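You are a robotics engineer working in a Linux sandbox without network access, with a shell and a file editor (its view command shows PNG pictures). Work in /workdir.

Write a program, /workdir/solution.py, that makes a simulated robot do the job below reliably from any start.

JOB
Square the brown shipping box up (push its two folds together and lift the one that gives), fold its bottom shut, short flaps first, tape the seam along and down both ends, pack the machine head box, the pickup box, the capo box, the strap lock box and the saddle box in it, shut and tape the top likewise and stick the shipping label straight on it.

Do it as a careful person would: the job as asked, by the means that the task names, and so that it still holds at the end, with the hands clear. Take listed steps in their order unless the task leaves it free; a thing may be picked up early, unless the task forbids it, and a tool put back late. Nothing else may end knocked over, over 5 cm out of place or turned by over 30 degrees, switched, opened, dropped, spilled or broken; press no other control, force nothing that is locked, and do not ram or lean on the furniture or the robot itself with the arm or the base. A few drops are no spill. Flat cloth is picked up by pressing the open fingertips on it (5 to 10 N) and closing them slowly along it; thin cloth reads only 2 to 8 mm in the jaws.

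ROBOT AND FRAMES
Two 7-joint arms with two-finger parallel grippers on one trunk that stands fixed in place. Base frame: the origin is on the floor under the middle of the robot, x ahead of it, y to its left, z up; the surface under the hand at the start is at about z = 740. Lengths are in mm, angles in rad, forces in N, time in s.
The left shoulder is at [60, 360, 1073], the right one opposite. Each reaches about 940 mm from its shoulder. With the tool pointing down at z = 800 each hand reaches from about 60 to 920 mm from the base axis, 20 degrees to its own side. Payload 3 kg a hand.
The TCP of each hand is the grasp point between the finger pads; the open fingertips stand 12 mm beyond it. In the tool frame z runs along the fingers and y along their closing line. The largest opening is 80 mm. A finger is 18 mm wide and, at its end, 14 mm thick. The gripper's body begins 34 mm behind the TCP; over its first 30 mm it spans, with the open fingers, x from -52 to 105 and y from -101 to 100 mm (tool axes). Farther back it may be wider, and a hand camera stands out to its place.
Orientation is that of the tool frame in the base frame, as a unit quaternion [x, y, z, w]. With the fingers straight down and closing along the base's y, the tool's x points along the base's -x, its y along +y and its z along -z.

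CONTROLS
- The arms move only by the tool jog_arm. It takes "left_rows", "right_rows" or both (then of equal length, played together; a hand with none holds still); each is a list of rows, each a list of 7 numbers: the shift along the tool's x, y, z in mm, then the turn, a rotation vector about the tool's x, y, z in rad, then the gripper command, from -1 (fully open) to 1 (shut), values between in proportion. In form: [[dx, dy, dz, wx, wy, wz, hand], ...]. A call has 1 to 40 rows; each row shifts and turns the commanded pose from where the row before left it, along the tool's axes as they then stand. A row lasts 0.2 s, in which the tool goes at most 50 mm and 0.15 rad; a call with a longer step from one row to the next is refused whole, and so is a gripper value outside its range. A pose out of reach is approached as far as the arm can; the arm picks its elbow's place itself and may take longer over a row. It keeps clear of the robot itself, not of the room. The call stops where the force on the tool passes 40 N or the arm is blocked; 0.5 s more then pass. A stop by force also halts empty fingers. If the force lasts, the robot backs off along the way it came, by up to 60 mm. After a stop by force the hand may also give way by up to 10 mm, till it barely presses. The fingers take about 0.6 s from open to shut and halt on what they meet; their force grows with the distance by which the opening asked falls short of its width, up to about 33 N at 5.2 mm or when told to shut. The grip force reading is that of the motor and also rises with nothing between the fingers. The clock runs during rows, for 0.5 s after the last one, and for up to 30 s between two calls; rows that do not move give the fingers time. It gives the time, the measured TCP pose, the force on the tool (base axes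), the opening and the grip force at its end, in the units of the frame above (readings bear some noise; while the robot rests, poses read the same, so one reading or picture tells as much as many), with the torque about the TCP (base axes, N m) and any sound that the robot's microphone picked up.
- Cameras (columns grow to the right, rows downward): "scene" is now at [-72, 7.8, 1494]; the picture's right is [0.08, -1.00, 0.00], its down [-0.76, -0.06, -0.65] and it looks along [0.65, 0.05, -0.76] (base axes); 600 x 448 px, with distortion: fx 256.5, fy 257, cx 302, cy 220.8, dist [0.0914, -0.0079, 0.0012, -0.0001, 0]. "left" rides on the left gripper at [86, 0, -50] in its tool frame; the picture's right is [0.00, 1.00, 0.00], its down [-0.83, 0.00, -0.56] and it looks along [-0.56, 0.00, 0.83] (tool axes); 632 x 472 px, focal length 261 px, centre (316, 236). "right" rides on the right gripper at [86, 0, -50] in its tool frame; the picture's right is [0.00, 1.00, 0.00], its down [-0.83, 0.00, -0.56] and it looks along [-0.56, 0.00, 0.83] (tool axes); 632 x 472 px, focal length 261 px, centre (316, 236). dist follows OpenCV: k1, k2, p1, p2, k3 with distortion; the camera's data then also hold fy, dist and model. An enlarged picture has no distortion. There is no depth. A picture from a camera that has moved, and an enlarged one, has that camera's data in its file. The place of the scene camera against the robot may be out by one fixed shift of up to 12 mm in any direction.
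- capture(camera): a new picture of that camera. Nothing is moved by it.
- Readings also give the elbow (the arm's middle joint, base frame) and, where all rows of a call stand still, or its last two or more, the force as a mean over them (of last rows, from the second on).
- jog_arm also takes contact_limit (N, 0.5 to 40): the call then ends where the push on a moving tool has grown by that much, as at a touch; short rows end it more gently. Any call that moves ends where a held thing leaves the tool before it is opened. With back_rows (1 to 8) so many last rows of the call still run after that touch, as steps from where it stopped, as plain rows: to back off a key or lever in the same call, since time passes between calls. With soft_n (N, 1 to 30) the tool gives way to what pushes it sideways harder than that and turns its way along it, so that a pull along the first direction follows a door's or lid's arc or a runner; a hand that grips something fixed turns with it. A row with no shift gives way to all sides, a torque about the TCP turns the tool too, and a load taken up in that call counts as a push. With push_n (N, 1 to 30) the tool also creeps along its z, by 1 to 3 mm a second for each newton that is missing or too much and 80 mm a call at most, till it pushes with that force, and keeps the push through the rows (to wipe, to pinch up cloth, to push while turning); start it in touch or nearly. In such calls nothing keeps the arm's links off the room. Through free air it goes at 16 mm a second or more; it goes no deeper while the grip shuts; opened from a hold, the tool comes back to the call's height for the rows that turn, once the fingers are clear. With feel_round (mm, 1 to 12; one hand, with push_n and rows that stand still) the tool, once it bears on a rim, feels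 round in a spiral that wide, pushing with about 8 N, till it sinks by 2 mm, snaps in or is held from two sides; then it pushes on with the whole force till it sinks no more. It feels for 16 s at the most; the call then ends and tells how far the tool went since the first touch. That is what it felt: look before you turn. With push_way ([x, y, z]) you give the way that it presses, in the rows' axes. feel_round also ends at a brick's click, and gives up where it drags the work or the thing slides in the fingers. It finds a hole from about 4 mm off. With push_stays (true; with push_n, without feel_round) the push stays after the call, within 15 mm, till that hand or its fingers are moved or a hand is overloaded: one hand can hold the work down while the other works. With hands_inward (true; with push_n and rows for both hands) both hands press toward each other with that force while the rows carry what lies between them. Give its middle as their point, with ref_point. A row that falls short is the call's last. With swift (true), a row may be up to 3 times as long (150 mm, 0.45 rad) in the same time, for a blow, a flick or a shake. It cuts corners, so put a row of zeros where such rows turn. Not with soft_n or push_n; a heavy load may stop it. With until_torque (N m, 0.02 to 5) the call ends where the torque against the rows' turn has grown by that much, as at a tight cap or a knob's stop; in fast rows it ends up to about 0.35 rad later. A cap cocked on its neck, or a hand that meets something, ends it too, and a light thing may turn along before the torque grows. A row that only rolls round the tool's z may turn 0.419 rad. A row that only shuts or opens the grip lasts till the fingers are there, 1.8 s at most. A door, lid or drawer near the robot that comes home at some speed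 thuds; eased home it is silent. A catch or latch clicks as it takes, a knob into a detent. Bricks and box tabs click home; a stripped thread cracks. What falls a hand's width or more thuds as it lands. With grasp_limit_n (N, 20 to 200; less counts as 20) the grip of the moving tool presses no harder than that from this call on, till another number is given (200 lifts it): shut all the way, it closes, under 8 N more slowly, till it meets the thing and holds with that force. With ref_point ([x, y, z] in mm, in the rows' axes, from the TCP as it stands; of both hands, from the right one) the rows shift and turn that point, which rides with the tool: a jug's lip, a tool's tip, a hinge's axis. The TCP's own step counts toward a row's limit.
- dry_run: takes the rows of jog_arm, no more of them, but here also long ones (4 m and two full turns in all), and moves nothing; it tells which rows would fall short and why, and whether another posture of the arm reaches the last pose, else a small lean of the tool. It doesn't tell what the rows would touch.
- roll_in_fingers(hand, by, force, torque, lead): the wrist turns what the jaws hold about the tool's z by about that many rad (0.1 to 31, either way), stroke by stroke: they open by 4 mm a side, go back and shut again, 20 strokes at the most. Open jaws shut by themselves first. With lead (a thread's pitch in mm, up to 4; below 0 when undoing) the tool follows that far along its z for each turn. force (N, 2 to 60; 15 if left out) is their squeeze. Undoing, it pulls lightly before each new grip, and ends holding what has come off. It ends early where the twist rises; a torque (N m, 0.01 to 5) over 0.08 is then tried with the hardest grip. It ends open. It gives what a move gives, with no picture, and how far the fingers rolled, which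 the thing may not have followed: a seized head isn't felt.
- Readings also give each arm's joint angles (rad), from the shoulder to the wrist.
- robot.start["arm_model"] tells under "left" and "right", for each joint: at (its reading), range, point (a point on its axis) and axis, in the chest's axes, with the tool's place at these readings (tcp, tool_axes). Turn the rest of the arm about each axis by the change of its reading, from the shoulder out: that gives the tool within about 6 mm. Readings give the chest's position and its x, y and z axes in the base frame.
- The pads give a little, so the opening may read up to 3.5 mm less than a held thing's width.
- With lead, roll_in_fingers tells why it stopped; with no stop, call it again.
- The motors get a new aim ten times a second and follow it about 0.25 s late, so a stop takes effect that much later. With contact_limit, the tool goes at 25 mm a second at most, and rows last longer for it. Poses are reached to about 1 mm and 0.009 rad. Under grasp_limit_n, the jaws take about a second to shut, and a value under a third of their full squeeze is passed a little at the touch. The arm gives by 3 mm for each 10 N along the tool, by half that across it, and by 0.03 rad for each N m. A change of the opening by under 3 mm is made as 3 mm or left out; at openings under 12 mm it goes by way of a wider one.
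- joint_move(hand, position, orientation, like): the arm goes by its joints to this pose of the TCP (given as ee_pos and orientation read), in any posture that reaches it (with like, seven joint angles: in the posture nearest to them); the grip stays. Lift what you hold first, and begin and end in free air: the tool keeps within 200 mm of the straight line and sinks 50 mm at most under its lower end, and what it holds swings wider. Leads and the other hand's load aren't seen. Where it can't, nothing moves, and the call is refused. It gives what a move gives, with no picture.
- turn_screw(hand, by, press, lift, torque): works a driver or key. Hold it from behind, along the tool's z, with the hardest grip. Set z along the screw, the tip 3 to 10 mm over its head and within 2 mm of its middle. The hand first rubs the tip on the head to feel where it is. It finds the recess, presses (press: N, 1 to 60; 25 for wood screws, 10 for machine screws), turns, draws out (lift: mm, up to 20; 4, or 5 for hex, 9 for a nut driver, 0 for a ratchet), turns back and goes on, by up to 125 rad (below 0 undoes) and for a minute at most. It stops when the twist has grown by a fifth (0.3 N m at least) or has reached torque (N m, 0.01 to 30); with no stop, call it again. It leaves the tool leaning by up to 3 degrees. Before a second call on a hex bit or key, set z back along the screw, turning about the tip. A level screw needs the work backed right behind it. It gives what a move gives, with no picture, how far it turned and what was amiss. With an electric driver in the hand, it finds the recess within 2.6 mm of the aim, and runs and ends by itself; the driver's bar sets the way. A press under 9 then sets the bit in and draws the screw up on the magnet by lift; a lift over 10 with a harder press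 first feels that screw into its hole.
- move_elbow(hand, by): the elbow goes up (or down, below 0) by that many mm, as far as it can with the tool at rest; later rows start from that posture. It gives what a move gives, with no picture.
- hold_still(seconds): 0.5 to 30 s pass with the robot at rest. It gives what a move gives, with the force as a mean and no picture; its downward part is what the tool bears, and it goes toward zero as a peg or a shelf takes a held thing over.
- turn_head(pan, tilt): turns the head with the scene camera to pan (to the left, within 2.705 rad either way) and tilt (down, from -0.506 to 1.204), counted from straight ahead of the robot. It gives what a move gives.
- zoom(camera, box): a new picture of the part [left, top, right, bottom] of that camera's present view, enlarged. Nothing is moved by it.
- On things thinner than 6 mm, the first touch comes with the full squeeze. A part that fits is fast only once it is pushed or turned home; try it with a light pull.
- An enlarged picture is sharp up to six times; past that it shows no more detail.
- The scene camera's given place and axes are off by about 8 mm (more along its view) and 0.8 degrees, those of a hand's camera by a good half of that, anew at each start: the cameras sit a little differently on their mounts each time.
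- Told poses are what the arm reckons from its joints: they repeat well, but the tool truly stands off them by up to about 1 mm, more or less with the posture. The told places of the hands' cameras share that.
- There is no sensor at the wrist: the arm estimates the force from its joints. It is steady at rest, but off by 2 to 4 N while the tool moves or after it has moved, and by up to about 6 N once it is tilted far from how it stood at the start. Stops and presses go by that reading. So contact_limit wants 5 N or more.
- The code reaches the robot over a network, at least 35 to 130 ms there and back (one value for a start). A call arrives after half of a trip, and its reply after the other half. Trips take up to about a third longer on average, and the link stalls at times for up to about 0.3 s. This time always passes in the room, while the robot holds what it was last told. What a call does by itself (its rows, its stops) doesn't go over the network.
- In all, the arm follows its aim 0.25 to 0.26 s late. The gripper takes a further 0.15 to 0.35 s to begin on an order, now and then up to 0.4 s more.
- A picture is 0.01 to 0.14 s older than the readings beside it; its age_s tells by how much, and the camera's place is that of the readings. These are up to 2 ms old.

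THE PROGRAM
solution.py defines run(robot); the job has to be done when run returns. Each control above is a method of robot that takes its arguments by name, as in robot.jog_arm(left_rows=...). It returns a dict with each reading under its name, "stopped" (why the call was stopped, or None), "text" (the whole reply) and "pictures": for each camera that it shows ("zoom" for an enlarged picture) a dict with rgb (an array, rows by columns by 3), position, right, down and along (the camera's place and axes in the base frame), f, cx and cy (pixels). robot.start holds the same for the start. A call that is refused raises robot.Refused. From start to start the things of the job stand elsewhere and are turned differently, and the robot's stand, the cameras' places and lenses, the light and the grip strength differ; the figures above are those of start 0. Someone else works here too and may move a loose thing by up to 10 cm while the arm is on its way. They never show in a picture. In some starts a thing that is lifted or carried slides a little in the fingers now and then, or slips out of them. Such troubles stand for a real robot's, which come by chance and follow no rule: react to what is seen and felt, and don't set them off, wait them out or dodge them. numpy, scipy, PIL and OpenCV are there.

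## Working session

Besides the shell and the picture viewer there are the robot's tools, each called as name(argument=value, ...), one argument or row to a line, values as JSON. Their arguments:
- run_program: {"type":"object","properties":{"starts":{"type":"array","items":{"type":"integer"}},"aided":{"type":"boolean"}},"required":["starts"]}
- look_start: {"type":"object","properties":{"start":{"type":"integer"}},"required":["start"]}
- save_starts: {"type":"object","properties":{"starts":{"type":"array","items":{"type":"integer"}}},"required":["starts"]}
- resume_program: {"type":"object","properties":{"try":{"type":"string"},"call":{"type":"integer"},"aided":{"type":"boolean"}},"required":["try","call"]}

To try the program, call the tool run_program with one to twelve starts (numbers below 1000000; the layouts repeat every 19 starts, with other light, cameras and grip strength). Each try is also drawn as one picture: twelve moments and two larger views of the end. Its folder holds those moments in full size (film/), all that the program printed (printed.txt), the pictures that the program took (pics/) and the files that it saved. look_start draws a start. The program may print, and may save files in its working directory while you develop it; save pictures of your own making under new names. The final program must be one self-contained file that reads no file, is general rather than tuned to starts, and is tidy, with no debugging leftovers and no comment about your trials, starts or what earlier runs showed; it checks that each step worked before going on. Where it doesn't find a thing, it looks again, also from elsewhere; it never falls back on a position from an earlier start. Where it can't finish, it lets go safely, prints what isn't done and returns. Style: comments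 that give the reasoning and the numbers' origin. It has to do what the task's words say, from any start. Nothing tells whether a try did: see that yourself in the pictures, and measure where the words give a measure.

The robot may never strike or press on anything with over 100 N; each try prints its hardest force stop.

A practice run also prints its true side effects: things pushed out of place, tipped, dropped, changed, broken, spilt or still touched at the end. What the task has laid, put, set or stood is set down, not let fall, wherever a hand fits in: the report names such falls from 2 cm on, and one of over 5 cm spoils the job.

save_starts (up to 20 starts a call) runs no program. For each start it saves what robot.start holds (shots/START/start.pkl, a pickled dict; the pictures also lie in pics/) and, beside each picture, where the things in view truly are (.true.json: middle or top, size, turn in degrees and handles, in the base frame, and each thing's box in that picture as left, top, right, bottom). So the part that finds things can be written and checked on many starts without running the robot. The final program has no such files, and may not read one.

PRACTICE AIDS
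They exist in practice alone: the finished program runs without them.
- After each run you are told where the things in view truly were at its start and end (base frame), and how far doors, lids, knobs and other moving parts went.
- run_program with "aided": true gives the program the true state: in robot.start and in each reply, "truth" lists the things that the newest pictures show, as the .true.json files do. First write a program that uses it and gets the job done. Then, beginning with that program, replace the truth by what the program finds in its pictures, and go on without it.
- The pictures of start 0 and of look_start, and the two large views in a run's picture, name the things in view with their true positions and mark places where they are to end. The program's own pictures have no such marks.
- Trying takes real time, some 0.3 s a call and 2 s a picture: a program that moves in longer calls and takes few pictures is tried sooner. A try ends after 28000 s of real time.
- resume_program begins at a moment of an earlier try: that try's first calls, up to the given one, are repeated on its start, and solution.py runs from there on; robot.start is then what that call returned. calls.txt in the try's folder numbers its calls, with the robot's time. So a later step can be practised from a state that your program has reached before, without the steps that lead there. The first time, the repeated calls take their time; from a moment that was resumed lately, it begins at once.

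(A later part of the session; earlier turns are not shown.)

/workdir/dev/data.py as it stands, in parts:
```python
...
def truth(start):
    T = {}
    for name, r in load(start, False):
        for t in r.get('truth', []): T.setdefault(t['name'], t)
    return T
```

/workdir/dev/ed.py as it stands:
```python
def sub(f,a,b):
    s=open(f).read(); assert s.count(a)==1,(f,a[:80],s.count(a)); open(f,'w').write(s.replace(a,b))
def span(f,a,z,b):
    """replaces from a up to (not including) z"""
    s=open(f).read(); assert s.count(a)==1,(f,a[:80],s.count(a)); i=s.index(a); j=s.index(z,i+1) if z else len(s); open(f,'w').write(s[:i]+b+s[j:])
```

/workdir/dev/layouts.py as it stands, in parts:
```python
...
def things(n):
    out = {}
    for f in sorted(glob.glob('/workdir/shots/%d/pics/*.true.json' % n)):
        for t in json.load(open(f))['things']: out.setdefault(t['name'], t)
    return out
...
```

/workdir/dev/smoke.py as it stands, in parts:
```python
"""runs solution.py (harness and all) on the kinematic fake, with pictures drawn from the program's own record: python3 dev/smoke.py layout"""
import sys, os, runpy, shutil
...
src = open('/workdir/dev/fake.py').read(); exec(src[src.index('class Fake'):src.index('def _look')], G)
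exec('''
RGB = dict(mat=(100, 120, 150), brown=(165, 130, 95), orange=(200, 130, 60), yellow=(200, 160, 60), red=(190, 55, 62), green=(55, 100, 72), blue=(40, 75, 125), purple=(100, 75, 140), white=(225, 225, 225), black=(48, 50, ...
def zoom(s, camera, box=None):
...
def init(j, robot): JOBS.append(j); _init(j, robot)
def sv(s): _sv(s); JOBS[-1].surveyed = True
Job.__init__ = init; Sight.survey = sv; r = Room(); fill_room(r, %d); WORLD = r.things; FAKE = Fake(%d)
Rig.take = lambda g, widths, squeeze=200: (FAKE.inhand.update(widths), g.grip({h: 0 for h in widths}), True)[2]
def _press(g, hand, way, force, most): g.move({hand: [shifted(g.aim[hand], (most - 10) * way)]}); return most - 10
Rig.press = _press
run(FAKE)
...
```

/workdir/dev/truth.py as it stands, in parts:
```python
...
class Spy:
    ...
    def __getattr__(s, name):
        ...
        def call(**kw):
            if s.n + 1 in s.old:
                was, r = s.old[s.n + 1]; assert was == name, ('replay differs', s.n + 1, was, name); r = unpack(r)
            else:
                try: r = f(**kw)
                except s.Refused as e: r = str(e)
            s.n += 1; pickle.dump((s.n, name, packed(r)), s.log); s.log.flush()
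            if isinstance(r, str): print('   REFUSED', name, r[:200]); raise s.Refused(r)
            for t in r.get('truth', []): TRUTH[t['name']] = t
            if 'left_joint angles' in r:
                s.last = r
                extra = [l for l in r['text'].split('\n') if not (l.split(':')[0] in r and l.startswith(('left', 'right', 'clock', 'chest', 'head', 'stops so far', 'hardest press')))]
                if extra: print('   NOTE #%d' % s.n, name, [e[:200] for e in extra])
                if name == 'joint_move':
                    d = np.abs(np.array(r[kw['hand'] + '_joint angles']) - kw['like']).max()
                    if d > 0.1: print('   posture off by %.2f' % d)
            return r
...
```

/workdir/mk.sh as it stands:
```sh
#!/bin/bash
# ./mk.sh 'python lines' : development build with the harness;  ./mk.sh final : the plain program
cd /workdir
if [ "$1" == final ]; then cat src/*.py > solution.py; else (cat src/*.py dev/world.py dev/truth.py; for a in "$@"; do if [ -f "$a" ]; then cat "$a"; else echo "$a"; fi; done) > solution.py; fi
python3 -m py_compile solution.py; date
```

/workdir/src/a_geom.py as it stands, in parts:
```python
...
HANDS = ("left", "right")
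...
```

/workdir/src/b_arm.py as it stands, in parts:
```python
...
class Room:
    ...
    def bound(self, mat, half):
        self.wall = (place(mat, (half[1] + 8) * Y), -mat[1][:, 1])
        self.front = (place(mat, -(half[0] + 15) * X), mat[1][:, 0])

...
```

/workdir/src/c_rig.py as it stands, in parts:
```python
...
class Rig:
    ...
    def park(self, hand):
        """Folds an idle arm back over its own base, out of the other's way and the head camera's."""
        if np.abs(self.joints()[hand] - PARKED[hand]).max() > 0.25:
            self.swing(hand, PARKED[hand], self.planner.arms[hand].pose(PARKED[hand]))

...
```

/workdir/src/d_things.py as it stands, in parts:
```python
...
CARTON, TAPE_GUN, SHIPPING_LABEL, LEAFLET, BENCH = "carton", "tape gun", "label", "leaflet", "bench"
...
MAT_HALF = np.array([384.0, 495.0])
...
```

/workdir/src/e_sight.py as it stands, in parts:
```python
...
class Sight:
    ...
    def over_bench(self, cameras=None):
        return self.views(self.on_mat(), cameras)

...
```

```bash
cd /workdir; cat src/e_sight.py
```

```text
# ---------------------------------------------------------------- seeing
# A thing is found roughly by its colours; then its model's outline is drawn onto the edges in the pictures.

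# Each colour as log(red / blue), log(green / the two) and log brightness, less those of the bench's mat.
# That takes out each camera's cast and exposure. Brightness counts little, because of shadows.
COLOURS = {"mat": [(0, 0, -0.2)], "brown": [(0.87, 0.03, -0.3)], "orange": [(1.48, 0.15, -0.1)],
           "yellow": [(1.48, 0.36, 0), (1.04, 0.22, -0.6)], "red": [(1.4, -0.44, -0.3), (1.1, -0.4, -1.0)],
           "green": [(0.16, 0.34, -0.7)], "blue": [(-0.48, 0, -0.7)], "purple": [(0.09, -0.36, -0.3), (0, -0.27, -1.0)],
           "white": [(0.38, 0, 0.45)], "grey": [(0.4, -0.02, -0.4)], "black": [(0.17, -0.03, -1.1), (0.24, -0.02, -0.5)]}
COLOUR_WEIGHTS = np.float32([16, 32, 4])

# How far a thing may be off in x, y, z (mm) and about them (degrees): on the bench, and between the pads.
ON_BENCH, IN_HAND = (15, 15, 0, 0, 0, 6), (6, 0, 6, 0, 6, 0)
CAMERA_ERRORS = {"scene": (11, 11, 14, 0.8, 0.8, 0.8), **{hand: (4, 4, 6, 0.5, 0.5, 0.5) for hand in HANDS}}
# The share of a thing's outline that has to be found, and that at which the search for it ends.
SEEN, SURE = 0.5, 0.8
STRAY = 120.0   # how far someone else may have moved a thing, with a margin


def camera_pose(picture):
    axes = np.column_stack([picture["right"], picture["down"], picture["along"]])
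    return np.array(picture["position"], float), Rotation.from_matrix(axes).as_matrix()


def nudged(pose, by):
    return compose(pose, (by[:3], Rotation.from_rotvec(by[3:6], degrees=True).as_matrix()))


def tints(rgb):
    red, green, blue = np.moveaxis(np.log(rgb + 8.0), -1, 0)
    return np.stack([red - blue, green - (red + blue) / 2, (red + green + blue) / 3], axis=-1)


class Unknown:
    """Values that a fit varies, with what is expected of them; a spread of 0 holds one fixed."""

    def __init__(self, values, spreads):
        self.expected, self.spreads = np.array(values, float), np.array(spreads, float)
        self.values = self.expected.copy()


class Model(Unknown):
    """A thing in a fit: how far it is off a pose, and the angles that its shape is made from."""

    def __init__(self, name, pose, shape, angles=(), free=ON_BENCH):
        super().__init__([0] * 6 + [*angles], [*free] + [15] * len(angles))
        self.name, self.start, self.shape = name, pose, shape
        self.shown = self.matched = 0.0   # how much of its outline should show, and how much was found there

    def pose(self):
        return nudged(self.start, self.values)

    def solids(self):
        return self.shape(*self.values[6:])

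    def share(self):
        return self.matched / (self.shown + 20)


class View:
    """A picture without distortion, with its colours told apart and the arms' balls at that moment."""

    def __init__(self, picture, error, mat, balls):
        self.told, self.error, self.balls = camera_pose(picture), error, balls
        self.f, self.centre = picture["f"], np.array([picture["cx"], picture["cy"]]) - 0.5
        self.rgb = cv2.GaussianBlur(picture["rgb"].astype(np.float32), (0, 0), 0.8)
        self.size = np.array(self.rgb.shape[1::-1])
        found = (tints(self.rgb) - mat).astype(np.float32)
        like = [sum(np.exp(-np.sqrt((found - tint) ** 2 @ COLOUR_WEIGHTS ** 2)) for tint in np.float32(shades))
                for shades in COLOURS.values()]
        self.maps = dict(zip(COLOURS, like / np.sum(like, axis=0)))

    def pose(self):
        return nudged(self.told, self.error.values)

    def pixels(self, points):
        points = local(self.pose(), points)
        return self.centre + self.f * points[..., :2] / np.maximum(points[..., 2:], 1e-3)

    def map(self, colour):
        """How surely each pixel has one of the colours named."""
        if colour not in self.maps:
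            self.maps[colour] = sum(self.maps[word] for word in colour.split())
        return self.maps[colour]

    @staticmethod
    def read(image, pixels):
        return cv2.remap(image, pixels.astype(np.float32), None, cv2.INTER_LINEAR)

    def shows(self, points):
        """Whether points are in the picture and not behind an arm."""
        eye, axes = self.pose()
        depth = np.linalg.norm(points - eye, axis=1, keepdims=True)
        pixels, centres, radii = self.pixels(points), self.balls[:, :3] - eye, self.balls[:, 3]
        along = (points - eye) / depth @ centres.T
        nearest = np.clip(along, 0, depth - 10)
        return (np.all((pixels > 6) & (pixels < self.size - 7), axis=1) & ((points - eye) @ axes[:, 2] > 20)
                & np.all(nearest * (nearest - 2 * along) + (centres ** 2).sum(axis=1) > radii ** 2, axis=1))

    def outline(self, solids, others, spacing):
        """Points at which the solids should show against another colour.

        For each: its part, its place in that, its pixel, the outward normal, the mm of a pixel, the edge's direction.
        """
        parts = [(k, *solid.edges(spacing)) for k, solid in enumerate(solids) if not solid.vague]
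        part = np.concatenate([[k] * len(own) for k, own, _ in parts]).astype(int)
        own = np.vstack([own / solids[k].half for k, own, _ in parts])
        points = np.vstack([place(solids[k].pose, own) for k, own, _ in parts])
        along = np.vstack([along @ solids[k].pose[1].T for k, _, along in parts])
        eye, axes = self.pose()
        depth = np.linalg.norm(points - eye, axis=1)
        rays = (points - eye) / depth[:, None]
        across = np.cross(rays, along)
        sine = np.linalg.norm(across, axis=1)
        across /= sine[:, None] + 1e-9
        pixels, scale = self.pixels(points), (points - eye) @ axes[:, 2] / self.f
        # Just inside the edge the part itself has to be met first, and for a few pixels outside nothing like it.
        everything = solids + others
        words = [set((solid.colour or "").split()) for solid in everything]
        alike = np.array([[bool(a & b) for b in words] + [False] for a in words[:len(solids)]])
        sides, usable = np.zeros(len(part)), self.shows(points) & (sine > 0.35)
        for side in (-1, 1):
            good = usable.copy()
            for offset in (-0.3, 0.3, 1 + 3 * scale):
                ways = rays + side * (offset / depth)[:, None] * across
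                reach = np.array([solid.hits(eye, ways) for solid in everything] + [np.full(len(part), 9e3)])
                first = reach.argmin(axis=0)
                good &= (first == part if np.all(offset < 0)
                         else ~alike[part, first] & (reach.min(axis=0) > depth - 3 - 2 * offset))
            sides[good] = side
        run = self.pixels(points + along) - pixels
        normals = run[:, ::-1] * [1, -1] / (np.linalg.norm(run, axis=1, keepdims=True) + 1e-9)
        normals *= np.sign(((self.pixels(points + sides[:, None] * across) - pixels) * normals).sum(1))[:, None]
        return [values[sides != 0] for values in (part, own, pixels, normals, scale, along @ axes)]

    def steps_along(self, colour, pixels, normals, reach):
        """Where, within reach pixels along the normals, the colour ends: the offsets, and whether it clearly does."""
        offsets = np.arange(-math.ceil(reach.max()) - 5, math.ceil(reach.max()) + 6)
        lines = pixels[:, None] + offsets[:, None] * normals[:, None]
        sums = np.cumsum(self.read(self.map(colour), lines), axis=1)
        drop = (2 * sums[:, 4:-4] - sums[:, :-8] - sums[:, 8:]) / 4
        offsets = offsets[4:-4] + 0.5
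        drop *= np.all((lines > 0) & (lines < self.size - 1), axis=2)[:, 8:] * (np.abs(offsets) <= reach[:, None] + 1)
        best = (drop * (1 - 0.3 * np.abs(offsets) / (reach[:, None] + 1))).argmax(axis=1)
        found = offsets[best]
        # The edge itself lies where the colours of its two sides are mixed half and half.
        for _ in range(2):
            line = self.read(self.rgb, pixels[:, None] + (found[:, None] + steps(-3, 3, 0.5))[..., None] * normals[:, None])
            rise = np.diff(line, axis=1)
            rise = np.maximum((rise * (line[:, -1] - line[:, 0])[:, None]).sum(axis=2), 1e-3) ** 2
            found = found + rise @ steps(-2.75, 2.75, 0.5) / rise.sum(axis=1)
        return found, drop[np.arange(len(best)), best] > 0.4


def fit(views, models, things, reaches, cameras=()):
    """Draws the models onto the edges in the views, seeking them within less and less mm.

    The cameras' errors given are varied too.
    """
    unknowns = [(u, i) for u in (*models, *cameras) for i in np.flatnonzero(u.spreads)]
    for reach in reaches:
        placed = {name: moved(solids, pose) for name, (pose, solids) in things.items()}
        placed.update({model.name: moved(model.solids(), model.pose()) for model in models})
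        rows, first = [], 0
        for m, model in enumerate(models):
            solids = placed[model.name]
            others = [s for name, parts in placed.items() if name != model.name for s in parts if s.colour]
            spacing = np.clip(np.ptp(corners(ORIGIN, solids), axis=0).max() / 25, 6, 30)
            for v, view in enumerate(views):
                part, own, pixels, normals, scale, along = view.outline(solids, others, spacing)
                for colour in {solids[k].colour for k in part}:
                    k = np.array([solids[k].colour == colour for k in part])
                    off, clear = view.steps_along(colour, pixels[k], normals[k], np.clip(reach / scale[k], 3, 60))
                    # Each edge found puts its point on a plane through the camera.
                    planes = np.cross(np.insert(pixels[k] + off[:, None] * normals[k] - view.centre, 2, view.f, axis=1), along[k])
                    planes /= np.linalg.norm(planes, axis=1, keepdims=True)
                    rows.append(np.column_stack([[[m, v, spacing]] * k.sum(), first + part[k], clear, scale[k], own[k], planes]))
            first += len(solids)
        rows = np.vstack(rows + [np.zeros((0, 12))])
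        m, v, _, part, clear = rows[:, :5].T.astype(int)

        def misses():
            parts = [compose(model.pose(), (s.pose[0], s.pose[1] * s.half)) for model in models for s in model.solids()]
            (p, R), (eye, axes) = ([np.array(x)[k] for x in zip(*poses)]
                                   for poses, k in ((parts, part), ([view.pose() for view in views], v)))
            return np.einsum("na,nab,nb->n", p + np.einsum("nab,nb->na", R, rows[:, 6:9]) - eye, axes, rows[:, 9:])

        miss, slopes = misses(), []
        for u, i in unknowns:   # in units of the spreads
            u.values[i] += 0.01 * u.spreads[i]
            slopes.append((misses() - miss) / 0.01)
            u.values[i] -= 0.01 * u.spreads[i]
        slopes, change = np.array(slopes).T, np.zeros(len(unknowns))
        off = np.array([(u.values[i] - u.expected[i]) / u.spreads[i] for u, i in unknowns])
        # An edge is good to half a pixel and half a mm, and errs alike over some 40 mm.
        error = np.hypot(0.5, 0.5 * rows[:, 5])
        for tolerance in (reach, reach / 2, *[reach / 4] * 5):
            weights = clear * rows[:, 2] / 40 / error ** 2 / (1 + (miss + slopes @ change) ** 2 / (tolerance ** 2 + error ** 2)) ** 2
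            change = -np.linalg.solve(slopes.T * weights @ slopes + np.eye(len(off)), slopes.T @ (weights * miss) + off)
        for (u, i), by in zip(unknowns, change):
            u.values[i] += by * u.spreads[i]
    good = rows[:, 2] * clear * (np.abs(miss + slopes @ change) < 3 * error)
    for k, model in enumerate(models):
        model.shown, model.matched = rows[m == k, 2].sum(), good[m == k].sum()


def likely_poses(views, solids, points, yaws, others=()):
    """The upright poses at those points in which the solids best fill their colours, three that lie apart.

    What the other solids cover in the pictures does not count, and a second colour only close to the first.
    """
    scores = np.zeros((len(yaws), len(points)))
    for view in views:
        free = np.ones(view.rgb.shape[:2], np.float32)
        for solid in others:
            hull = np.clip(view.pixels(solid.corners), -3000, 3000).astype(np.int32)
            cv2.fillConvexPoly(free, cv2.convexHull(hull), 0)
        near = np.ones([1 + 2 * int(15 * view.f / np.linalg.norm(points.mean(axis=0) - view.told[0]))] * 2)
        for solid in solids:
            first = view.map(solid.colour.split()[0])
            image = np.minimum(view.map(solid.colour), cv2.dilate(cv2.blur(first, (3, 3)), near))
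            image = cv2.GaussianBlur(free * (0.3 * first + 0.7 * image), (0, 0), 1.5)
            # Points over its broadest face, the upper one if it lies flat.
            own = grid(np.zeros(3), *((0.95, 0.22) if solid.half.max() > 200 else (0.85, 0.43 if len(solids) < 6 else 0.85)))
            own = own / np.maximum(np.linalg.norm(own, axis=1, keepdims=True) * solid.round / 0.85, 1) + Z
            own = place(solid.pose, np.roll(own, (2 if solid.round else np.argmin(solid.half)) + 1, axis=1) * solid.half)
            for other in solids:   # not those that lie under a part of another colour
                own = own[(other.gaps(own + 0.7 * Z) > 0.7) | (other.colour == solid.colour)]
            for k, yaw in enumerate(yaws):
                scores[k] += view.read(image, view.pixels(points[:, None] + own @ rot(Z, yaw).T)).mean(axis=1)
    poses = []
    for _ in range(3):
        k, i = np.unravel_index(scores.argmax(), scores.shape)
        poses.append(spot(points[i], yaws[k]))
        scores[np.ix_(np.abs(wrap(yaws - yaws[k])) < 25, np.linalg.norm(points - points[i], axis=1) < 30)] = -1
    return poses


def viewing(hand, mount, point, yaw, distance, tilt):
    """The hand's camera looking at a point from a distance, tilted from straight down towards a heading."""
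    camera = rot(Z, yaw) @ rot(Y, 34 - tilt) @ frame(-Z, -X) @ mount[1]   # it looks 34 degrees off the fingers
    return [{hand: [compose((point - distance * camera[:, 2], camera), inverse(mount))]}]


class Sight:
    """Finds the things and keeps the room's record of them true. The head is never turned."""

    def __init__(self, rig):
        self.rig, self.things = rig, rig.room.things
        self.lenses = rig.robot.start["pictures"]
        self.mounts = {hand: compose(inverse(rig.pose(hand)), camera_pose(self.lenses[hand])) for hand in HANDS}
        self.errors = {camera: Unknown([0] * 6, spreads) for camera, spreads in CAMERA_ERRORS.items()}
        self.mats = {}

    def picture(self, camera, points):
        """A camera's picture, enlarged to hold the points; None if they are not in its view."""
        lens = self.lenses[camera]
        pose = camera_pose(lens) if camera == "scene" else compose(self.rig.pose(camera), self.mounts[camera])
        points = local(nudged(pose, self.errors[camera].values), points)
        rays = points[points[:, 2] > 10, :2] / points[points[:, 2] > 10, 2:]
        if camera == "scene":
            rays = rays * (1 + lens["dist"][0] * (rays ** 2).sum(axis=1, keepdims=True))
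        size = np.array(lens["rgb"].shape[1::-1], float)
        pixels = rays * lens["f"] + [lens["cx"], lens["cy"]]
        if np.all((pixels > 0) & (pixels < size), axis=1).sum() < 0.2 * len(points):
            return None
        low, high = np.clip(pixels, 0, size).min(axis=0), np.clip(pixels, 0, size).max(axis=0)
        half = size / 2 * np.clip(((high - low) / size).max() * 1.15 + 0.04, 1 / 6, 1)
        middle = np.clip((low + high) / 2, half, size - half)
        box = [int(v) for v in (*(middle - half), *(middle + half))]
        return self.rig.robot.zoom(camera=camera, box=box)["pictures"]["zoom"]

    def views(self, points, cameras=None):
        """The views of those cameras that have the points before them."""
        found = []
        for camera in cameras or self.mats:
            picture = self.picture(camera, points)
            if picture is None:
                continue
            if camera not in self.mats:   # a camera's first picture is a wide one, with the mat as its bluest part
                tint = tints(cv2.blur(picture["rgb"].astype(np.float32), (5, 5))).reshape(-1, 3)
                bluest = np.median(tint[tint[:, 0] < np.percentile(tint[:, 0], 15)], axis=0)
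                self.mats[camera] = np.median(tint[np.abs(tint - bluest)[:, :2].max(axis=1) < 0.07], axis=0)
            balls = []
            for hand, q in self.rig.joints().items():
                centres, radii, link = self.rig.planner.arms[hand].balls(q[None], loaded=False)
                balls.append(np.column_stack([centres[0], radii])[(link == 8) | (hand != camera)])
            found.append(View(picture, self.errors[camera], self.mats[camera], np.vstack(balls)))
        return found

    def round_about(self, name, cameras=None):
        """Views of a thing's noted place and of all that it may have been moved to."""
        return self.views(np.vstack([corners(*self.things[name]) + 90 * way for way in (X, -X, Y, -Y)]), cameras)

    def over_bench(self, cameras=None):
        return self.views(self.on_mat(), cameras)

    def on_mat(self):
        points = grid(np.zeros(3), MAT_HALF[1], 10)
        return place(self.things[BENCH][0], points[np.abs(points[:, 0]) < MAT_HALF[0]])

    def sweep(self, views, name, points):
        """A thing's likely poses with its middle over one of the points."""
        (_, R), solids = self.things[name]
        hull = corners(ORIGIN, solids)
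        centred = spot(-np.array([*hull.mean(axis=0)[:2], hull[:, 2].min()]))
        others = [solid for other, (pose, parts) in self.things.items() if other != name
                  for solid in moved(parts, pose) if solid.colour not in (None, "mat")]
        yaws = heading(R[:, 0]) + steps(-THINGS[name][1], THINGS[name][1], 7.5)
        own = [solid for solid in moved(solids, centred) if solid.colour]
        return [compose(pose, centred) for pose in likely_poses(views, own, points, yaws, others)]

    def look(self, name, shape=None, guesses=((),), cameras=None):
        """Looks at a thing, and round about if it is not at its noted place. Notes and gives its fit, or gives None.

        With a shape, the angles that this is made from are measured too, starting from each of the guesses.
        """
        pose, solids = self.things[name]
        views, hull, models = self.round_about(name, cameras), corners(pose, solids), []
        reach = np.clip(np.ptp(hull, axis=0).max() / 12, 16, 32)

        def attempt(pose, angles):
            if not any(model.share() > SURE for model in models):
                models.append(Model(name, pose, shape or (lambda: solids), angles))
                fit(views, models[-1:], self.things, (reach, reach / 2, 5, 3))

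        for angles in guesses:
            attempt(pose, angles)
        best = max(models, key=Model.share)
        if best.share() < SURE:
            for other in self.sweep(views, name, grid(np.array([*hull.mean(axis=0)[:2], hull[:, 2].min()]), STRAY, 8)):
                attempt(other, guesses[0])
            best = max(models, key=lambda model: model.share() + 0.1 * (model is best))
        if best.share() > SEEN:
            best.views, self.things[name] = views, (best.pose(), best.solids())
            return best
        return None

    def scan(self, name, cameras, *form):
        """Looks at the places on the whole bench that are most like a thing; gives its fit or None."""
        noted, found = self.things[name], []
        for pose in self.sweep(self.over_bench(cameras), name, self.on_mat()):
            if not any(model.share() > SURE or apart(pose, model.pose())[0] < 60 for model in found):
                self.things[name] = (pose, noted[1])
                found += filter(None, [self.look(name, *form, cameras=cameras)])
        best = max(found, key=Model.share, default=None)
        self.things[name] = (best.pose(), best.solids()) if best else noted
        return best

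    def face(self, hand, point, yaw):
        """Brings a hand's camera high over a point, looking a little towards a heading."""
        self.rig.ready({(turn, tilt): viewing(hand, self.mounts[hand], point, yaw + turn, 350, tilt)
                        for tilt in (25, 35, 15) for turn in (0, 20, -20, 40, -40)}, {})

    def seek(self, name, *form):
        """Searches for a thing with the head, the arms out of its way, and then with each hand from above."""
        for hand in HANDS:
            self.rig.park(hand)
        found = self.scan(name, ["scene"], *form)
        for hand, y in zip(HANDS, (250, -150)):
            if not found:
                self.face(hand, np.array([620, y, TABLE + 60]), 0)
                found = self.scan(name, [hand], *form)
        if not found:
            raise Failed(f"the {name} is not to be seen")
        return found

    def find(self, name, *form):
        """Looks at a thing, from elsewhere if need be; gives the angles of its shape."""
        return (self.look(name, *form) or self.seek(name, *form)).values[6:]

    def look_round(self):
        """Brings the record of the loose things up to date, as far as the head sees them."""
        for name in self.things:
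            if name not in (BENCH, CARTON):
                self.look(name, cameras=["scene"])

    def held(self, name, hand, solids, grip):
        """The hand's pose in the frame of the thing it holds, which may have slid or turned between the pads."""
        tool, own = self.rig.pose(hand), moved(solids, inverse(grip))
        model = Model(name, tool, lambda: own, free=IN_HAND)
        fit(self.views(corners(tool, own)), [model], self.things, (16, 8, 5, 3))
        return compose(grip, compose(inverse(model.pose()), tool)) if model.share() > SEEN else grip

    def survey(self):
        """Finds the bench and all things on it, and works out how each camera truly sits.

        The cameras' told places would be 25 mm off at the bench. Seen by each hand from two sides,
        the flat carton ties all of them to the arms, to about 1 mm.
        """
        rig = self.rig
        for hand in HANDS:
            rig.park(hand)
        self.things.clear()
        self.things[BENCH] = (spot((700, 40, TABLE)), MAT)
        views = self.over_bench(["scene"])
        pose = likely_poses(views, MAT[:1], grid(self.things[BENCH][0][0], 240), steps(-24, 24, 3))[0]
        models = [Model(BENCH, pose, lambda: MAT, free=(50, 50, 0, 0, 0, 6))]
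        fit(views, models, self.things, (120, 60, 30, 12, 6), [self.errors["scene"]])
        if models[0].share() < SEEN:
            raise Failed("the bench is not to be seen")
        self.things[BENCH] = (models[0].pose(), MAT)
        rig.room.bound(models[0].pose(), MAT_HALF)
        for name, (solids, _) in THINGS.items():
            self.things[name] = (spot(-TABLE * Z, -90), solids)   # out of the way until it is found
            models.append(self.seek(name))
            views += models[-1].views
        folds = place(self.things[CARTON][0], [[100, 0, 0], [300, 0, 0]])
        for hand, point, side in zip(HANDS, folds, (-1, 1)):
            for yaw in (90 * side, -90 * side):
                self.face(hand, point, yaw)
                views += self.over_bench([hand])
        rig.park("right")
        fit(views, models[1:2], self.things, (35, 20, 10), self.errors.values())
        for model in models:
            fit(views[:1], [model], self.things, (25, 12))
        fit(views, models, self.things, (8, 4, 3), self.errors.values())
        self.things.update({model.name: (model.pose(), model.solids()) for model in models})
        rig.room.bound(models[0].pose(), MAT_HALF)
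        self.models = models
```

```bash
cd /workdir; cat dev/fake.py | head -80; cat dev/world.py; cat /tmp/smoke_start*/trace.txt | head -30
```

```text
"""offline kinematic check: python3 dev/fake.py layouts [first_step last_step] [-v]"""
import sys, glob, os
os.environ['OMP_NUM_THREADS'] = os.environ['OPENBLAS_NUM_THREADS'] = '1'
for f in sorted(glob.glob('/workdir/src/*.py')) + ['/workdir/dev/world.py']: exec(compile(open(f).read(), f, 'exec'))
class Fake:
    class Refused(Exception): pass
    def __init__(s, n):
        s.start = pickle.load(open('/workdir/shots/%d/start.pkl' % n, 'rb')); s.n = n; s.clock = 0
        s.arms = {h: Arm(s.start['arm_model'][h], np.array(s.start['chest position'])) for h in HANDS}
        s.q = {h: np.array(s.start[h + '_joint angles']) for h in HANDS}; s.w = {h: 80. for h in HANDS}; s.inhand = {h: 0 for h in HANDS}
        s.aim = {h: s.arms[h].pose(s.q[h]) for h in HANDS}; s.start = dict(s.start, **s.reply())
    def reply(s):
        r = {'stopped': None, 'clock': s.clock, 'text': ''}
        for h in HANDS:
            p, R = s.arms[h].pose(s.q[h]); r.update({h + '_ee_pos': p, h + '_orientation': Rotation.from_matrix(R).as_quat(), h + '_contact_force': np.zeros(3), h + '_grip_width': s.w[h], h + '_joint angles': s.q[h]})
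        return r
    def jog_arm(s, **kw):
        t = 0
        for h in HANDS:
            poses = []
            for row in kw.get(h + '_rows', []):
                s.aim[h] = compose(s.aim[h], (np.array(row[:3]), Rotation.from_rotvec(row[3:6]).as_matrix())); poses.append(s.aim[h]); s.w[h] = max((1 - row[6]) * 40, s.inhand[h])
                if s.w[h] > s.inhand[h]: s.inhand[h] = 0
            if poses: s.q[h] = s.arms[h].follow(s.q[h][None], poses)[0][0, -1]; t = max(t, sum(max(0.2, np.linalg.norm(r[:3]) / 25 * ('contact_limit' in kw)) for r in kw[h + '_rows']))
        s.clock += t + 0.6; return s.reply()
    def joint_move(s, hand, position, orientation, like):
        s.clock += 1 + 1.5 * np.abs(s.q[hand] - like).max(); s.aim[hand] = (np.array(position), Rotation.from_quat(orientation).as_matrix())
        s.q[hand] = s.arms[hand].follow(np.array(like)[None], [s.aim[hand]])[0][0, -1]; return s.reply()
    def hold_still(s, seconds): s.clock += seconds; return s.reply()
def _take(g, widths, squeeze=200):
    g.robot.inhand.update(widths); g.grip({h: 0 for h in widths}); return True
def _press(g, hand, way, force, most):
    gone = most - 10; g.move({hand: [shifted(g.aim[hand], gone * way)]}); g.robot.clock += 5; return gone
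Rig.take, Rig.press = _take, _press
def _look(s, name, shape=None, guesses=((),), **kw):
    if shape: s.things[name] = (s.things[name][0], shape(*guesses[0]))
    return Model(name, s.things[name][0], None, guesses[0])
Sight.survey = lambda s: (fill_room(s.rig.room, s.rig.robot.n), [s.rig.park(h) for h in HANDS]); Sight.look = _look; Sight.held = lambda s, name, hand, solids, grip: grip
LOG = []; _choose = Planner.choose; _select = Rig.select; VERB = '-v' in sys.argv
def choose(P, *a, **k): r = _choose(P, *a, **k); P.spares.append(r[0]); return r
def select(g, plans, jaws, touch=(), stay=(), **kw):
    g.planner.spares = []; sp, key, tracks = _select(g, plans, jaws, touch=touch, stay=stay, **kw)
    if QUIET: return sp, key, tracks
    if tracks is None: LOG.append('NONE')
    elif sp < 0.2 or len(g.planner.spares) > 1: LOG.append('%.1f%s' % (sp, ('#%d' % list(plans).index(key)) * (len(plans) > 1)))
    if sp < 0 and VERB:
        for k in ([key] if tracks is not None else list(plans)[:4]): LOG.append('\n   %s' % (k,)); why(g, plans[k], touch, stay, jaws, lambda x: LOG.append('\n' + x))
        LOG.append('\n')
    return sp, key, tracks
QUIET = []; _wp = Job.work_place; _ra = Job.reserve_at; _res = Job.reserve; _sd = Job.set_down; _pg = Job.drag_gun; TRIED = []
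def reserve(j, *a):
    QUIET.append(0)
    try: return _res(j, *a)
    finally: QUIET.pop()
def reserve_at(j, *a): TRIED.append(0); return _ra(j, *a)
def work_place(j, rim):
    TRIED.clear(); p, r = _wp(j, rim); LOG.append('W(%d,%d,%d)n%d:%.1f' % (*p[0][:2], heading(p[1][:, 0]), len(TRIED), r) if p else 'W-none'); return p, r
def set_down(j, name, *a): _sd(j, name, *a); LOG.append('<%s %s -> %d,%d>' % (name[:4], a[0][0], *j.where(name)[0][:2]))
def drag_gun(j, goal): a = j.where(TAPE_GUN); _pg(j, goal); LOG.append('<gun %s %d>' % ((place(goal, [-141.5, 50.5, 0]) - place(a, [-141.5, 50.5, 0]))[:2].round(), heading(goal[1][:, 0]) - heading(a[1][:, 0])))
Job.work_place, Job.reserve_at, Job.reserve, Job.set_down, Job.drag_gun = work_place, reserve_at, reserve, set_down, drag_gun
Planner.choose, Rig.select, Planner.spares = choose, select, []
import signal, collections
PROF = collections.Counter()
def sample(sig, fr):
    names = []
    while fr:
        if fr.f_code.co_filename.endswith(('g_job.py', 'c_rig.py')) and fr.f_code.co_name[0] != '<': names.append(fr.f_code.co_name)
        fr = fr.f_back
    PROF['>'.join(n for n in names[::-1] if n not in ('reserve', 'reserves', 'select'))] += 1
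    if time.time() - t0 > LIMIT: raise Failed('TIMEOUT')
LIMIT = 400
if __name__ == '__main__':
    signal.signal(signal.SIGALRM, sample); signal.setitimer(signal.ITIMER_REAL, 1, 1)
    args = [a for a in sys.argv[1:] if a[0] != '-']
    for a in sys.argv[1:]:
        if a.startswith('-x'): exec(a[2:])
    for n in (range(19) if args[0] == 'all' else eval('[%s]' % args[0])):
        t0 = time.time(); robot = Fake(n); job = Job(robot); out = []
        for i, (what, method, *a) in enumerate(job.steps()):
            if len(args) > 1 and i > int(args[1]): break
# ---- development: rough truth of each layout
import json, glob, pickle, os, time
np.set_printoptions(precision=1, suppress=True, linewidth=170)
MATS = {0: (702, 43), 1: (653, 42), 2: (702, 141), 5: (702, 43), 15: (702, 43), 16: (852, 94), 18: (852, 42), **{k: (752, 42) for k in (3, 4, 6, 7, 10, 13, 14)}, **{k: (652, 43) for k in (8, 9, 11, 12, 17)}}
LEAF = {0: (854, 113, -96), 1: (773, 213, -107), 2: (849, 212, -89), 5: (883, 213, -89), 8: (774, 132, -90), 17: (774, 132, -90), 9: (804, 193, -85), 11: (774, 90, -97), 12: (783, 99, -75), 13: (911, 232, -87), 15: (846, 141, -90), 16: (1005, 225, -85), 18: (985, 125, -84), **{k: (875, 130, -90) for k in (3, 4, 6, 7, 10, 14)}}
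def layout_things(n):
    out = {}
    for f in sorted(glob.glob('/workdir/shots/%d/pics/*.true.json' % n)):
        for t in json.load(open(f))['things']: out.setdefault(t['name'], t)
    for k, t in json.load(open('/workdir/dev/layout_truth.json'))[str(n)].items(): out.setdefault(k, t)
    return out
def true_pose(name, T):
    if name in GOODS and name in T: return spot([*T[name]['centre'][:2], TABLE], T[name]['yaw'])
    if name == TAPE_GUN and 'red tape gun' in T: t = T['red tape gun']; return compose(spot(t['centre'], t['yaw']), spot((141.5, -50.5, 0)))
    if name == SHIPPING_LABEL and 'shipping label' in T: t = T['shipping label']; return spot(t['centre'], t['yaw'] + 90)
def fill_room(room, n):
    T = layout_things(n); room.things[BENCH] = (spot((*MATS[n], TABLE)), MAT); room.bound(room.things[BENCH][0], MAT_HALF)
    for name in GOODS: room.things[name] = (true_pose(name, T), goods_solids(name))
    room.things[TAPE_GUN] = (true_pose(TAPE_GUN, T), GUN); room.things[SHIPPING_LABEL] = (true_pose(SHIPPING_LABEL, T), LABEL)
    t = T['brown shipping box']; room.things[CARTON] = (compose(spot([*t['centre'][:2], TABLE], t['yaw']), spot((-115, 0, 0))), lying_carton(FLAT))
    room.things[LEAFLET] = (spot([*LEAF[n][:2], TABLE], LEAF[n][2]), LEAFLET_BOARD)
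def why(rig, phases, touch=(), stay=(), jaws=None, log=print, shared=None):
    P = rig.planner; paths = chain(phases); now = {h: q if h in stay or h in paths else PARKED[h] for h, q in rig.joints().items()}
    for h in HANDS: P.arms[h].opening = (jaws or {}).get(h, rig.opening(h))
    ends = np.cumsum([len(next(iter(p.values()))) for p in phases]); ph = lambda leg: int(np.searchsorted(ends, leg))
    dense, legs = densify({h: [p[0]] + list(p) for h, p in paths.items()}, 30, 0.12); best = {}
    for h in paths:
        arm = P.arms[h]; Q = now[h][None] if h in stay else arm.postures(dense[h][0], now[h], P.rng)
        if not len(Q): log('     %s first pose unreachable %s' % (h, dense[h][0][0])); continue
        T, res = arm.follow(Q, dense[h]); cl = np.array([P.clearance(h, t, touch).min() for t in T])
        i = int(np.argmax(np.minimum(res, cl / ARM_GAP - 1))); t = T[i]; c, r, link = arm.balls(t); k = int(np.argmin(P.clearance(h, t, touch)))
        bonus = 15. * (link >= 7); parts = {}
        def note(n, gp, ok): gp = np.where(ok, gp + bonus, 999); parts[n] = (gp.min(), link[gp.argmin()])
        note('bench', c[k, :, 2] - TABLE - r, (link >= 2) & (link < 8)); note('wall', (c[k] - rig.room.wall[0]) @ rig.room.wall[1] - r, link >= 2)
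        for n, (pose, solids) in rig.room.things.items(): note(n, np.min([s.gaps(local(pose, c[k])) for s in solids], axis=0) - r, (link >= 2) & ((link < 5) | (n not in touch)))
        n = min(parts, key=parts.get); m = np.minimum(t - arm.low, arm.high - t); j = np.unravel_index(m.argmin(), m.shape)
        log('     %s res %.1f (j%d %.2f ph%d) clear %.0f ph%d [%s %.0f link%d] q0 %s' % (h[0], res[i], j[1] + 1, m.min(), ph(legs[j[0]]), cl[i], ph(legs[k]), n, *parts[n], np.round(t[0], 1)))
        joins = next(k for k, p in enumerate(phases) if h in p); t = t.copy(); t[[ph(l) < joins for l in legs]] = now[h]; best[h] = t
    m = ball_gap(*[x for h in HANDS for x in P.shape(h, best.get(h, np.tile(now[h], (len(legs), 1))), True)]); m[[ph(l) >= (shared or 99) for l in legs]] = 999; k = int(m.argmin())
    B = [P.arms[h].balls(best.get(h, np.tile(now[h], (len(legs), 1)))[k:k + 1]) for h in HANDS]; D = np.linalg.norm(B[0][0][0][:, None] - B[1][0][0], axis=2) - B[0][1][:, None] - B[1][1]; a, b = np.unravel_index(D.argmin(), D.shape)
    log('     mutual %.0f ph%d links %d %d at %s' % (m.min(), ph(legs[k]), B[0][2][a], B[1][2][b], B[0][0][0][a].round()))
    if os.environ.get('DRAW'): draw(rig, {h: best.get(h, np.tile(now[h], (len(legs), 1)))[k] for h in HANDS})
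def draw(rig, q, out='/tmp/m.png'):
    S = 0.5; tiles = []
    for a, b, o in ((-Y, -X, (640, 1000)), (X, -Z, (150, 1600))):
        im = np.full((560, 620, 3), 255, np.uint8); px = lambda p: (int((p @ a + o[0]) * S), int((p @ b + o[1]) * S))
        for name, (pose, solids) in rig.room.things.items():
            for s in solids:
                pts = place(compose(pose, s.pose), np.array([[i, j, k] for i in (-1, 1) for j in (-1, 1) for k in (-1, 1)]) * s.half); cv2.polylines(im, [cv2.convexHull(np.array([px(p) for p in pts]))], True, (120, 120, 120))
        for h, col in (('left', (200, 0, 0)), ('right', (0, 0, 200))):
            c, r, link = rig.planner.arms[h].balls(q[h][None])
            for p, rr in zip(c[0], r): cv2.circle(im, px(p), int(rr * S), col)
        tiles.append(im)
    cv2.imwrite(out, np.hstack(tiles))
def plan_view(things, title='', extra=(), S=0.36):
    im = np.full((290, 380, 3), 255, np.uint8); px = lambda p: (int((640 - p[1]) * S * 0.95), int((1020 - p[0]) * S))
    for name, (pose, solids) in [*things.items(), *extra]:
        for s in moved(solids, pose)[:1 if name in (BENCH, LEAFLET) else 99]:
            pts = place(s.pose, [np.array([cos(a), sin(a), 0]) * s.half for a in range(0, 360, 20)]) if s.round else s.corners
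            col = dict(green=(0, 150, 0), blue=(255, 0, 0), red=(0, 0, 220), yellow=(0, 190, 220), purple=(200, 0, 160), brown=(60, 110, 160), mat=(230, 200, 160)).get((s.colour or 'x').split()[0], (90, 90, 90))
            cv2.polylines(im, [cv2.convexHull(np.array([px(p) for p in pts]))], True, (0, 0, 0) if name == 'x' else col)
    for x in range(300, 1000, 100):
        for y in range(-400, 600, 100): im[px((x, y))[1], px((x, y))[0]] = 0
    cv2.drawMarker(im, px((500, 0)), (0, 0, 0), 0, 6); cv2.putText(im, title, (4, 14), 0, 0.45, (0, 0, 0)); im[-1] = im[:, -1] = 0
    return im
== step 0 at call 0, clock 0, real 0: find the things
   NOTE #1 joint_move ['']
   NOTE #2 joint_move ['']
   NOTE #3 joint_move ['']
   NOTE #4 zoom ['']
   NOTE #5 zoom ['']
   NOTE #6 zoom ['']
   look #6 carton s share 0.74 of 982 moved [-5.6 -3.6] 0.1  no truth  1s
   NOTE #7 zoom ['']
   NOTE #8 zoom ['']
   look #8 leaflet s share 0.88 of 454 moved [-34.   97.9] -7.5  no truth  0s
   NOTE #9 zoom ['']
   NOTE #10 zoom ['']
   look #10 tape gun s share 0.98 of 836 moved [ 2.5 -8.5] -5.7  no truth  0s
   NOTE #11 zoom ['']
   NOTE #12 zoom ['']
   look #12 label s share 0.98 of 1314 moved [5.9 2.7] -0.2  no truth  0s
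   NOTE #13 zoom ['']
   NOTE #14 zoom ['']
   look #14 machine head box s share 0.95 of 384 moved [-12.5  26.9] 0.1  no truth  0s
   NOTE #15 zoom ['']
   NOTE #16 zoom ['']
   look #16 pickup box s share 0.95 of 360 moved [-15.3  13.7] 6.7  no truth  0s
   NOTE #17 zoom ['']
   NOTE #18 zoom ['']
   look #18 capo box s share 0.94 of 324 moved [-12.6  15.6] 2.9  no truth  0s
   NOTE #19 zoom ['']
   NOTE #20 zoom ['']
   look #20 strap lock box s share 0.94 of 288 moved [ 2.1 19.5] 5.1  no truth  0s
   NOTE #21 zoom ['']
```

```bash
cd /workdir; PYTHONPATH=dev python3 - <<'E'
from ed import *
sub('dev/smoke.py', "def sv(s): _sv(s); JOBS[-1].surveyed = True", """def sv(s):
    if not QUICK: _sv(s)
    else: [s.rig.park(h) for h in HANDS]; s.things.update(WORLD); s.over_bench(['scene']); s.mats.update({h: s.mats['scene'] for h in HANDS})
    JOBS[-1].surveyed = True; s.things.update(WORLD); s.rig.room.bound(WORLD[BENCH][0], MAT_HALF)
    for e in s.errors.values(): e.values[:] = 0""")
sub('dev/smoke.py', "exec('''\nRGB", "G['QUICK'] = 'full' not in sys.argv\nexec('''\nRGB")
sub('dev/truth.py', "if not (l.split(':')[0] in r and", "if l and not (l.split(':')[0] in r and")
E
./mk.sh 'SAVE=False'; time python3 dev/smoke.py 6; grep -v "^  *[0-9]* #" /tmp/smoke_start6/trace.txt | cut -c1-150 | tail -30
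```

```text
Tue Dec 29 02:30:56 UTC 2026
FAILED step 1 the saddle box is not to be seen
smoke ended
== step 0 at call 0, clock 0, real 0: find the things
== step 1 at call 4, clock 6, real 0: make room
   plan ('left', 1, -15, 22) 0.9
   look #11 saddle box UNSEEN ['scene', 'left', 'right']
   look #16 saddle box UNSEEN ['scene']
   look #17 saddle box UNSEEN ['scene']
   look #18 saddle box UNSEEN ['scene']
   plan (0, 25) 1.5
   look #22 saddle box UNSEEN ['left']
   look #23 saddle box UNSEEN ['left']
   look #24 saddle box UNSEEN ['left']
   plan (0, 25) 1.5
   look #30 saddle box UNSEEN ['right']
   look #31 saddle box UNSEEN ['right']
   look #32 saddle box UNSEEN ['right']
FAILED step 1 the saddle box is not to be seen
      peek #33 end 
real	0m55.793s
user	0m35.655s
sys	0m0.499s
```

```bash
cd /workdir; cat dev/vis.py; ./mk.sh; timeout 60 python3 dev/smoke.py 6; ls /tmp/smoke_start6
```

```text
"""offline vision tools"""
import sys, glob, os
os.environ['OMP_NUM_THREADS'] = os.environ['OPENBLAS_NUM_THREADS'] = '1'
sys.path.insert(0, '/workdir/dev')
for f in sorted(glob.glob('/workdir/src/*.py')) + ['/workdir/dev/world.py']: exec(compile(open(f).read(), f, 'exec'))
import data
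START0 = pickle.load(open('/workdir/shots/0/start.pkl', 'rb'))
ARMS = {h: Arm(START0['arm_model'][h], np.array(START0['chest position'])) for h in HANDS}
def balls_of(r, camera):
    C, R = [], []
    for h in HANDS:
        ARMS[h].opening = r[h + '_grip_width']; c, rad, link = ARMS[h].balls(np.array(r[h + '_joint angles'])[None]); k = (link == 8) if h == camera else link >= 0
        C.append(c[0][k]); R.append(rad[k])
    return np.column_stack([np.vstack(C), np.concatenate(R)])
def mat_tint(rgb):
    c = tints(cv2.GaussianBlur(rgb.astype(np.float32), (0, 0), 1.5)); return np.median(c[c[..., 0] < np.percentile(c[..., 0], 25)], axis=0)
def survey_views(s):
    errors = {c: Unknown([0] * 6, e) for c, e in CAMERA_ERRORS.items()}; out = []; last = None; mats = {}
    for name, r in data.load(s):
        if 'left_joint angles' in r: last = r
        for c, p in r['pictures'].items():
            if name == 'jog_arm' or c == 'scene': continue
            out.append(('scene' if c == 'zoom' else c, p, last))
    for c in errors:
        own = [p for k, p, _ in out if k == c]
        if own: mats[c] = mat_tint(own[1 if c == 'scene' else 0]['rgb'])
    views = [View(p, errors[c], mats[c], balls_of(r, c)) for c, p, r in out]
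    for v, (c, p, r) in zip(views, out): v.camera = c; v.raw = p['rgb']
    return views, errors
def overlay(view, things, names=None, scale=1, reach=4):
    im = cv2.resize(view.raw[:, :, ::-1], None, fx=scale, fy=scale, interpolation=cv2.INTER_CUBIC).copy()
    placed = {n: moved(s, p) for n, (p, s) in things.items()}
    for n in names or placed:
        if all(s.vague for s in placed[n]): continue
        others = [s for k, ss in placed.items() if k != n for s in ss if s.colour]
        part, own, px, nr, sc, _ = view.outline(placed[n], others, np.clip(np.ptp(corners(ORIGIN, placed[n]), axis=0).max() / 25, 6, 30))
        for col in {placed[n][k].colour for k in part}:
            k = np.array([placed[n][j].colour == col for j in part]); off, clear = view.steps_along(col, px[k], nr[k], np.clip(reach / sc[k], 3, 60))
            for p, d, o, c in zip(px[k], nr[k], off, clear):
                a = tuple(((p + 0.5) * scale * 16 - 8).astype(int)); b = tuple(((p + o * d + 0.5) * scale * 16 - 8).astype(int))
                if c: cv2.line(im, a, b, (255, 255, 0), 1, cv2.LINE_AA, 4)
                cv2.circle(im, a, 16, (0, 255, 0) if c else (255, 0, 255), -1, cv2.LINE_AA, 4)
    return im
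def sheet(tiles, cols, out='/tmp/m.png'):
    h, w = max(t.shape[0] for t in tiles), max(t.shape[1] for t in tiles)
    tiles = [np.pad(t, ((0, h - t.shape[0]), (0, w - t.shape[1]), (0, 0))) for t in tiles] + [np.zeros((h, w, 3), np.uint8)] * (-len(tiles) % cols)
    cv2.imwrite(out, np.vstack([np.hstack(tiles[i:i + cols]) for i in range(0, len(tiles), cols)]))
def off(a, b, period=360):
    d = local(a, b[0]); return '%5.1f %5.1f %4.1f' % (d[0], d[1], wrap(heading(b[1][:, 0]) - heading(a[1][:, 0]), period))
def calibrated(s):
    views, errors = survey_views(s); room = Room(); fill_room(room, s % 19); things = room.things
    models = [Model(n, p, (lambda s=s: s)) for n, (p, s) in things.items() if n not in (LEAFLET, CARTON)] + [Model(CARTON, things[CARTON][0], lambda: lying_carton(FLAT))]
    fit(views[1:], models[-1:], things, (30, 15, 8), errors.values()); fit(views[1:], models, things, (8, 4, 3), errors.values())
    return views, errors, things
def ortho(view, z=TABLE, S=0.7, box=(150, 1250, -750, 750)):
    xs = np.arange(box[1], box[0], -1 / S); ys = np.arange(box[3], box[2], -1 / S); P = np.stack(np.broadcast_arrays(xs[:, None], ys[None], z), -1)
    im = view.read(view.raw[:, :, ::-1].copy(), view.pixels(P))
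    for x in range(200, box[1], 100): r = int((box[1] - x) * S); im[r, ::3] = 255; cv2.putText(im, str(x), (0, r), 0, 0.4, (0, 255, 255))
    for y in range(-700, box[3], 100): c = int((box[3] - y) * S); im[::3, c] = 255; cv2.putText(im, str(y), (c, 10), 0, 0.4, (0, 255, 255))
    return im
class Canned:
    """a rig that plays the recorded survey pictures"""
    def __init__(s, start, order=(0, 2)):
        s.recs = []; last = None
        for name, r in data.load(start):
            if 'left_joint angles' in r: last = r
            for c, p in r['pictures'].items():
                if name != 'jog_arm' and c != 'scene': s.recs.append(('scene' if c == 'zoom' else c, p, last))
        by = lambda c: [r for r in s.recs if r[0] == c]
        s.queue = {'scene': by('scene')[1:], **{h: [by(h)[min(k, len(by(h)) - 1)] for k in order] for h in HANDS}}
        s.room = Room(); s.robot = s; s.start = START0; s.planner = s; s.arms = ARMS; s.r = s.recs[0][2]
    def pose(s, h): return (np.array(START0[h + '_ee_pos']), Rotation.from_quat(START0[h + '_orientation']).as_matrix())
    def joints(s): return {h: np.array(s.r[h + '_joint angles']) for h in HANDS}
    def park(s, h): pass
    def ready(s, *a, **k): pass
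    def picture(s, camera, points):
        c, p, s.r = s.queue[camera].pop(0); return p
PAL = dict(mat=(200, 170, 120), brown=(60, 110, 160), orange=(0, 140, 255), yellow=(0, 255, 255), red=(0, 0, 255), green=(0, 200, 0), blue=(255, 0, 0), purple=(200, 0, 160), white=(255, 255, 255), grey=(128, 128, 128), black=(0, 0, 0))
def classes(v): return sum(v.maps[c][..., None] * np.array(PAL[c]) for c in COLOURS).astype(np.uint8)
def rich(x):
    if isinstance(x, dict) and '__solid' in x: d = x['__solid']; return Solid(d['pose'][0], d['half'], d['colour'], d['pose'][1], d['round'], d.get('vague', False))
    if isinstance(x, dict): return {k: rich(v) for k, v in x.items()}
    if isinstance(x, (list, tuple)): return type(x)(rich(v) for v in x)
    return x
def load_look(run, start, call):
    L = rich(pickle.load(open('/workdir/runs/%03d_start%d/look_%04d.pkl' % (run, start, call), 'rb'))); views = []
    for d in L['views']:
        raw = cv2.imdecode(np.frombuffer(d['rgb'], np.uint8), 1); v = View(dict(d['pic'], rgb=raw), Unknown(d['error'], [0] * 6), d['mat'], d['balls']); v.raw, v.camera = raw, d['camera']; views.append(v)
    L['views'] = views; return L
def relook(L, *form):
    s = Sight.__new__(Sight); s.things = dict(L['things']); s.things[L['name']] = L['before']; s.round_about = lambda *a: L['views']
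    return s, s.look(L['name'], *form)
def true_of(L): return true_pose(L['name'], L['truth'])
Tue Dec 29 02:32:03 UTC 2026
FAILED step 1 the saddle box is not to be seen
smoke ended
log.pkl
look_0011.pkl
look_0016.pkl
look_0017.pkl
look_0018.pkl
look_0022.pkl
look_0023.pkl
look_0024.pkl
look_0030.pkl
look_0031.pkl
look_0032.pkl
solution.py
step_00.pkl
step_01.pkl
trace.txt
```

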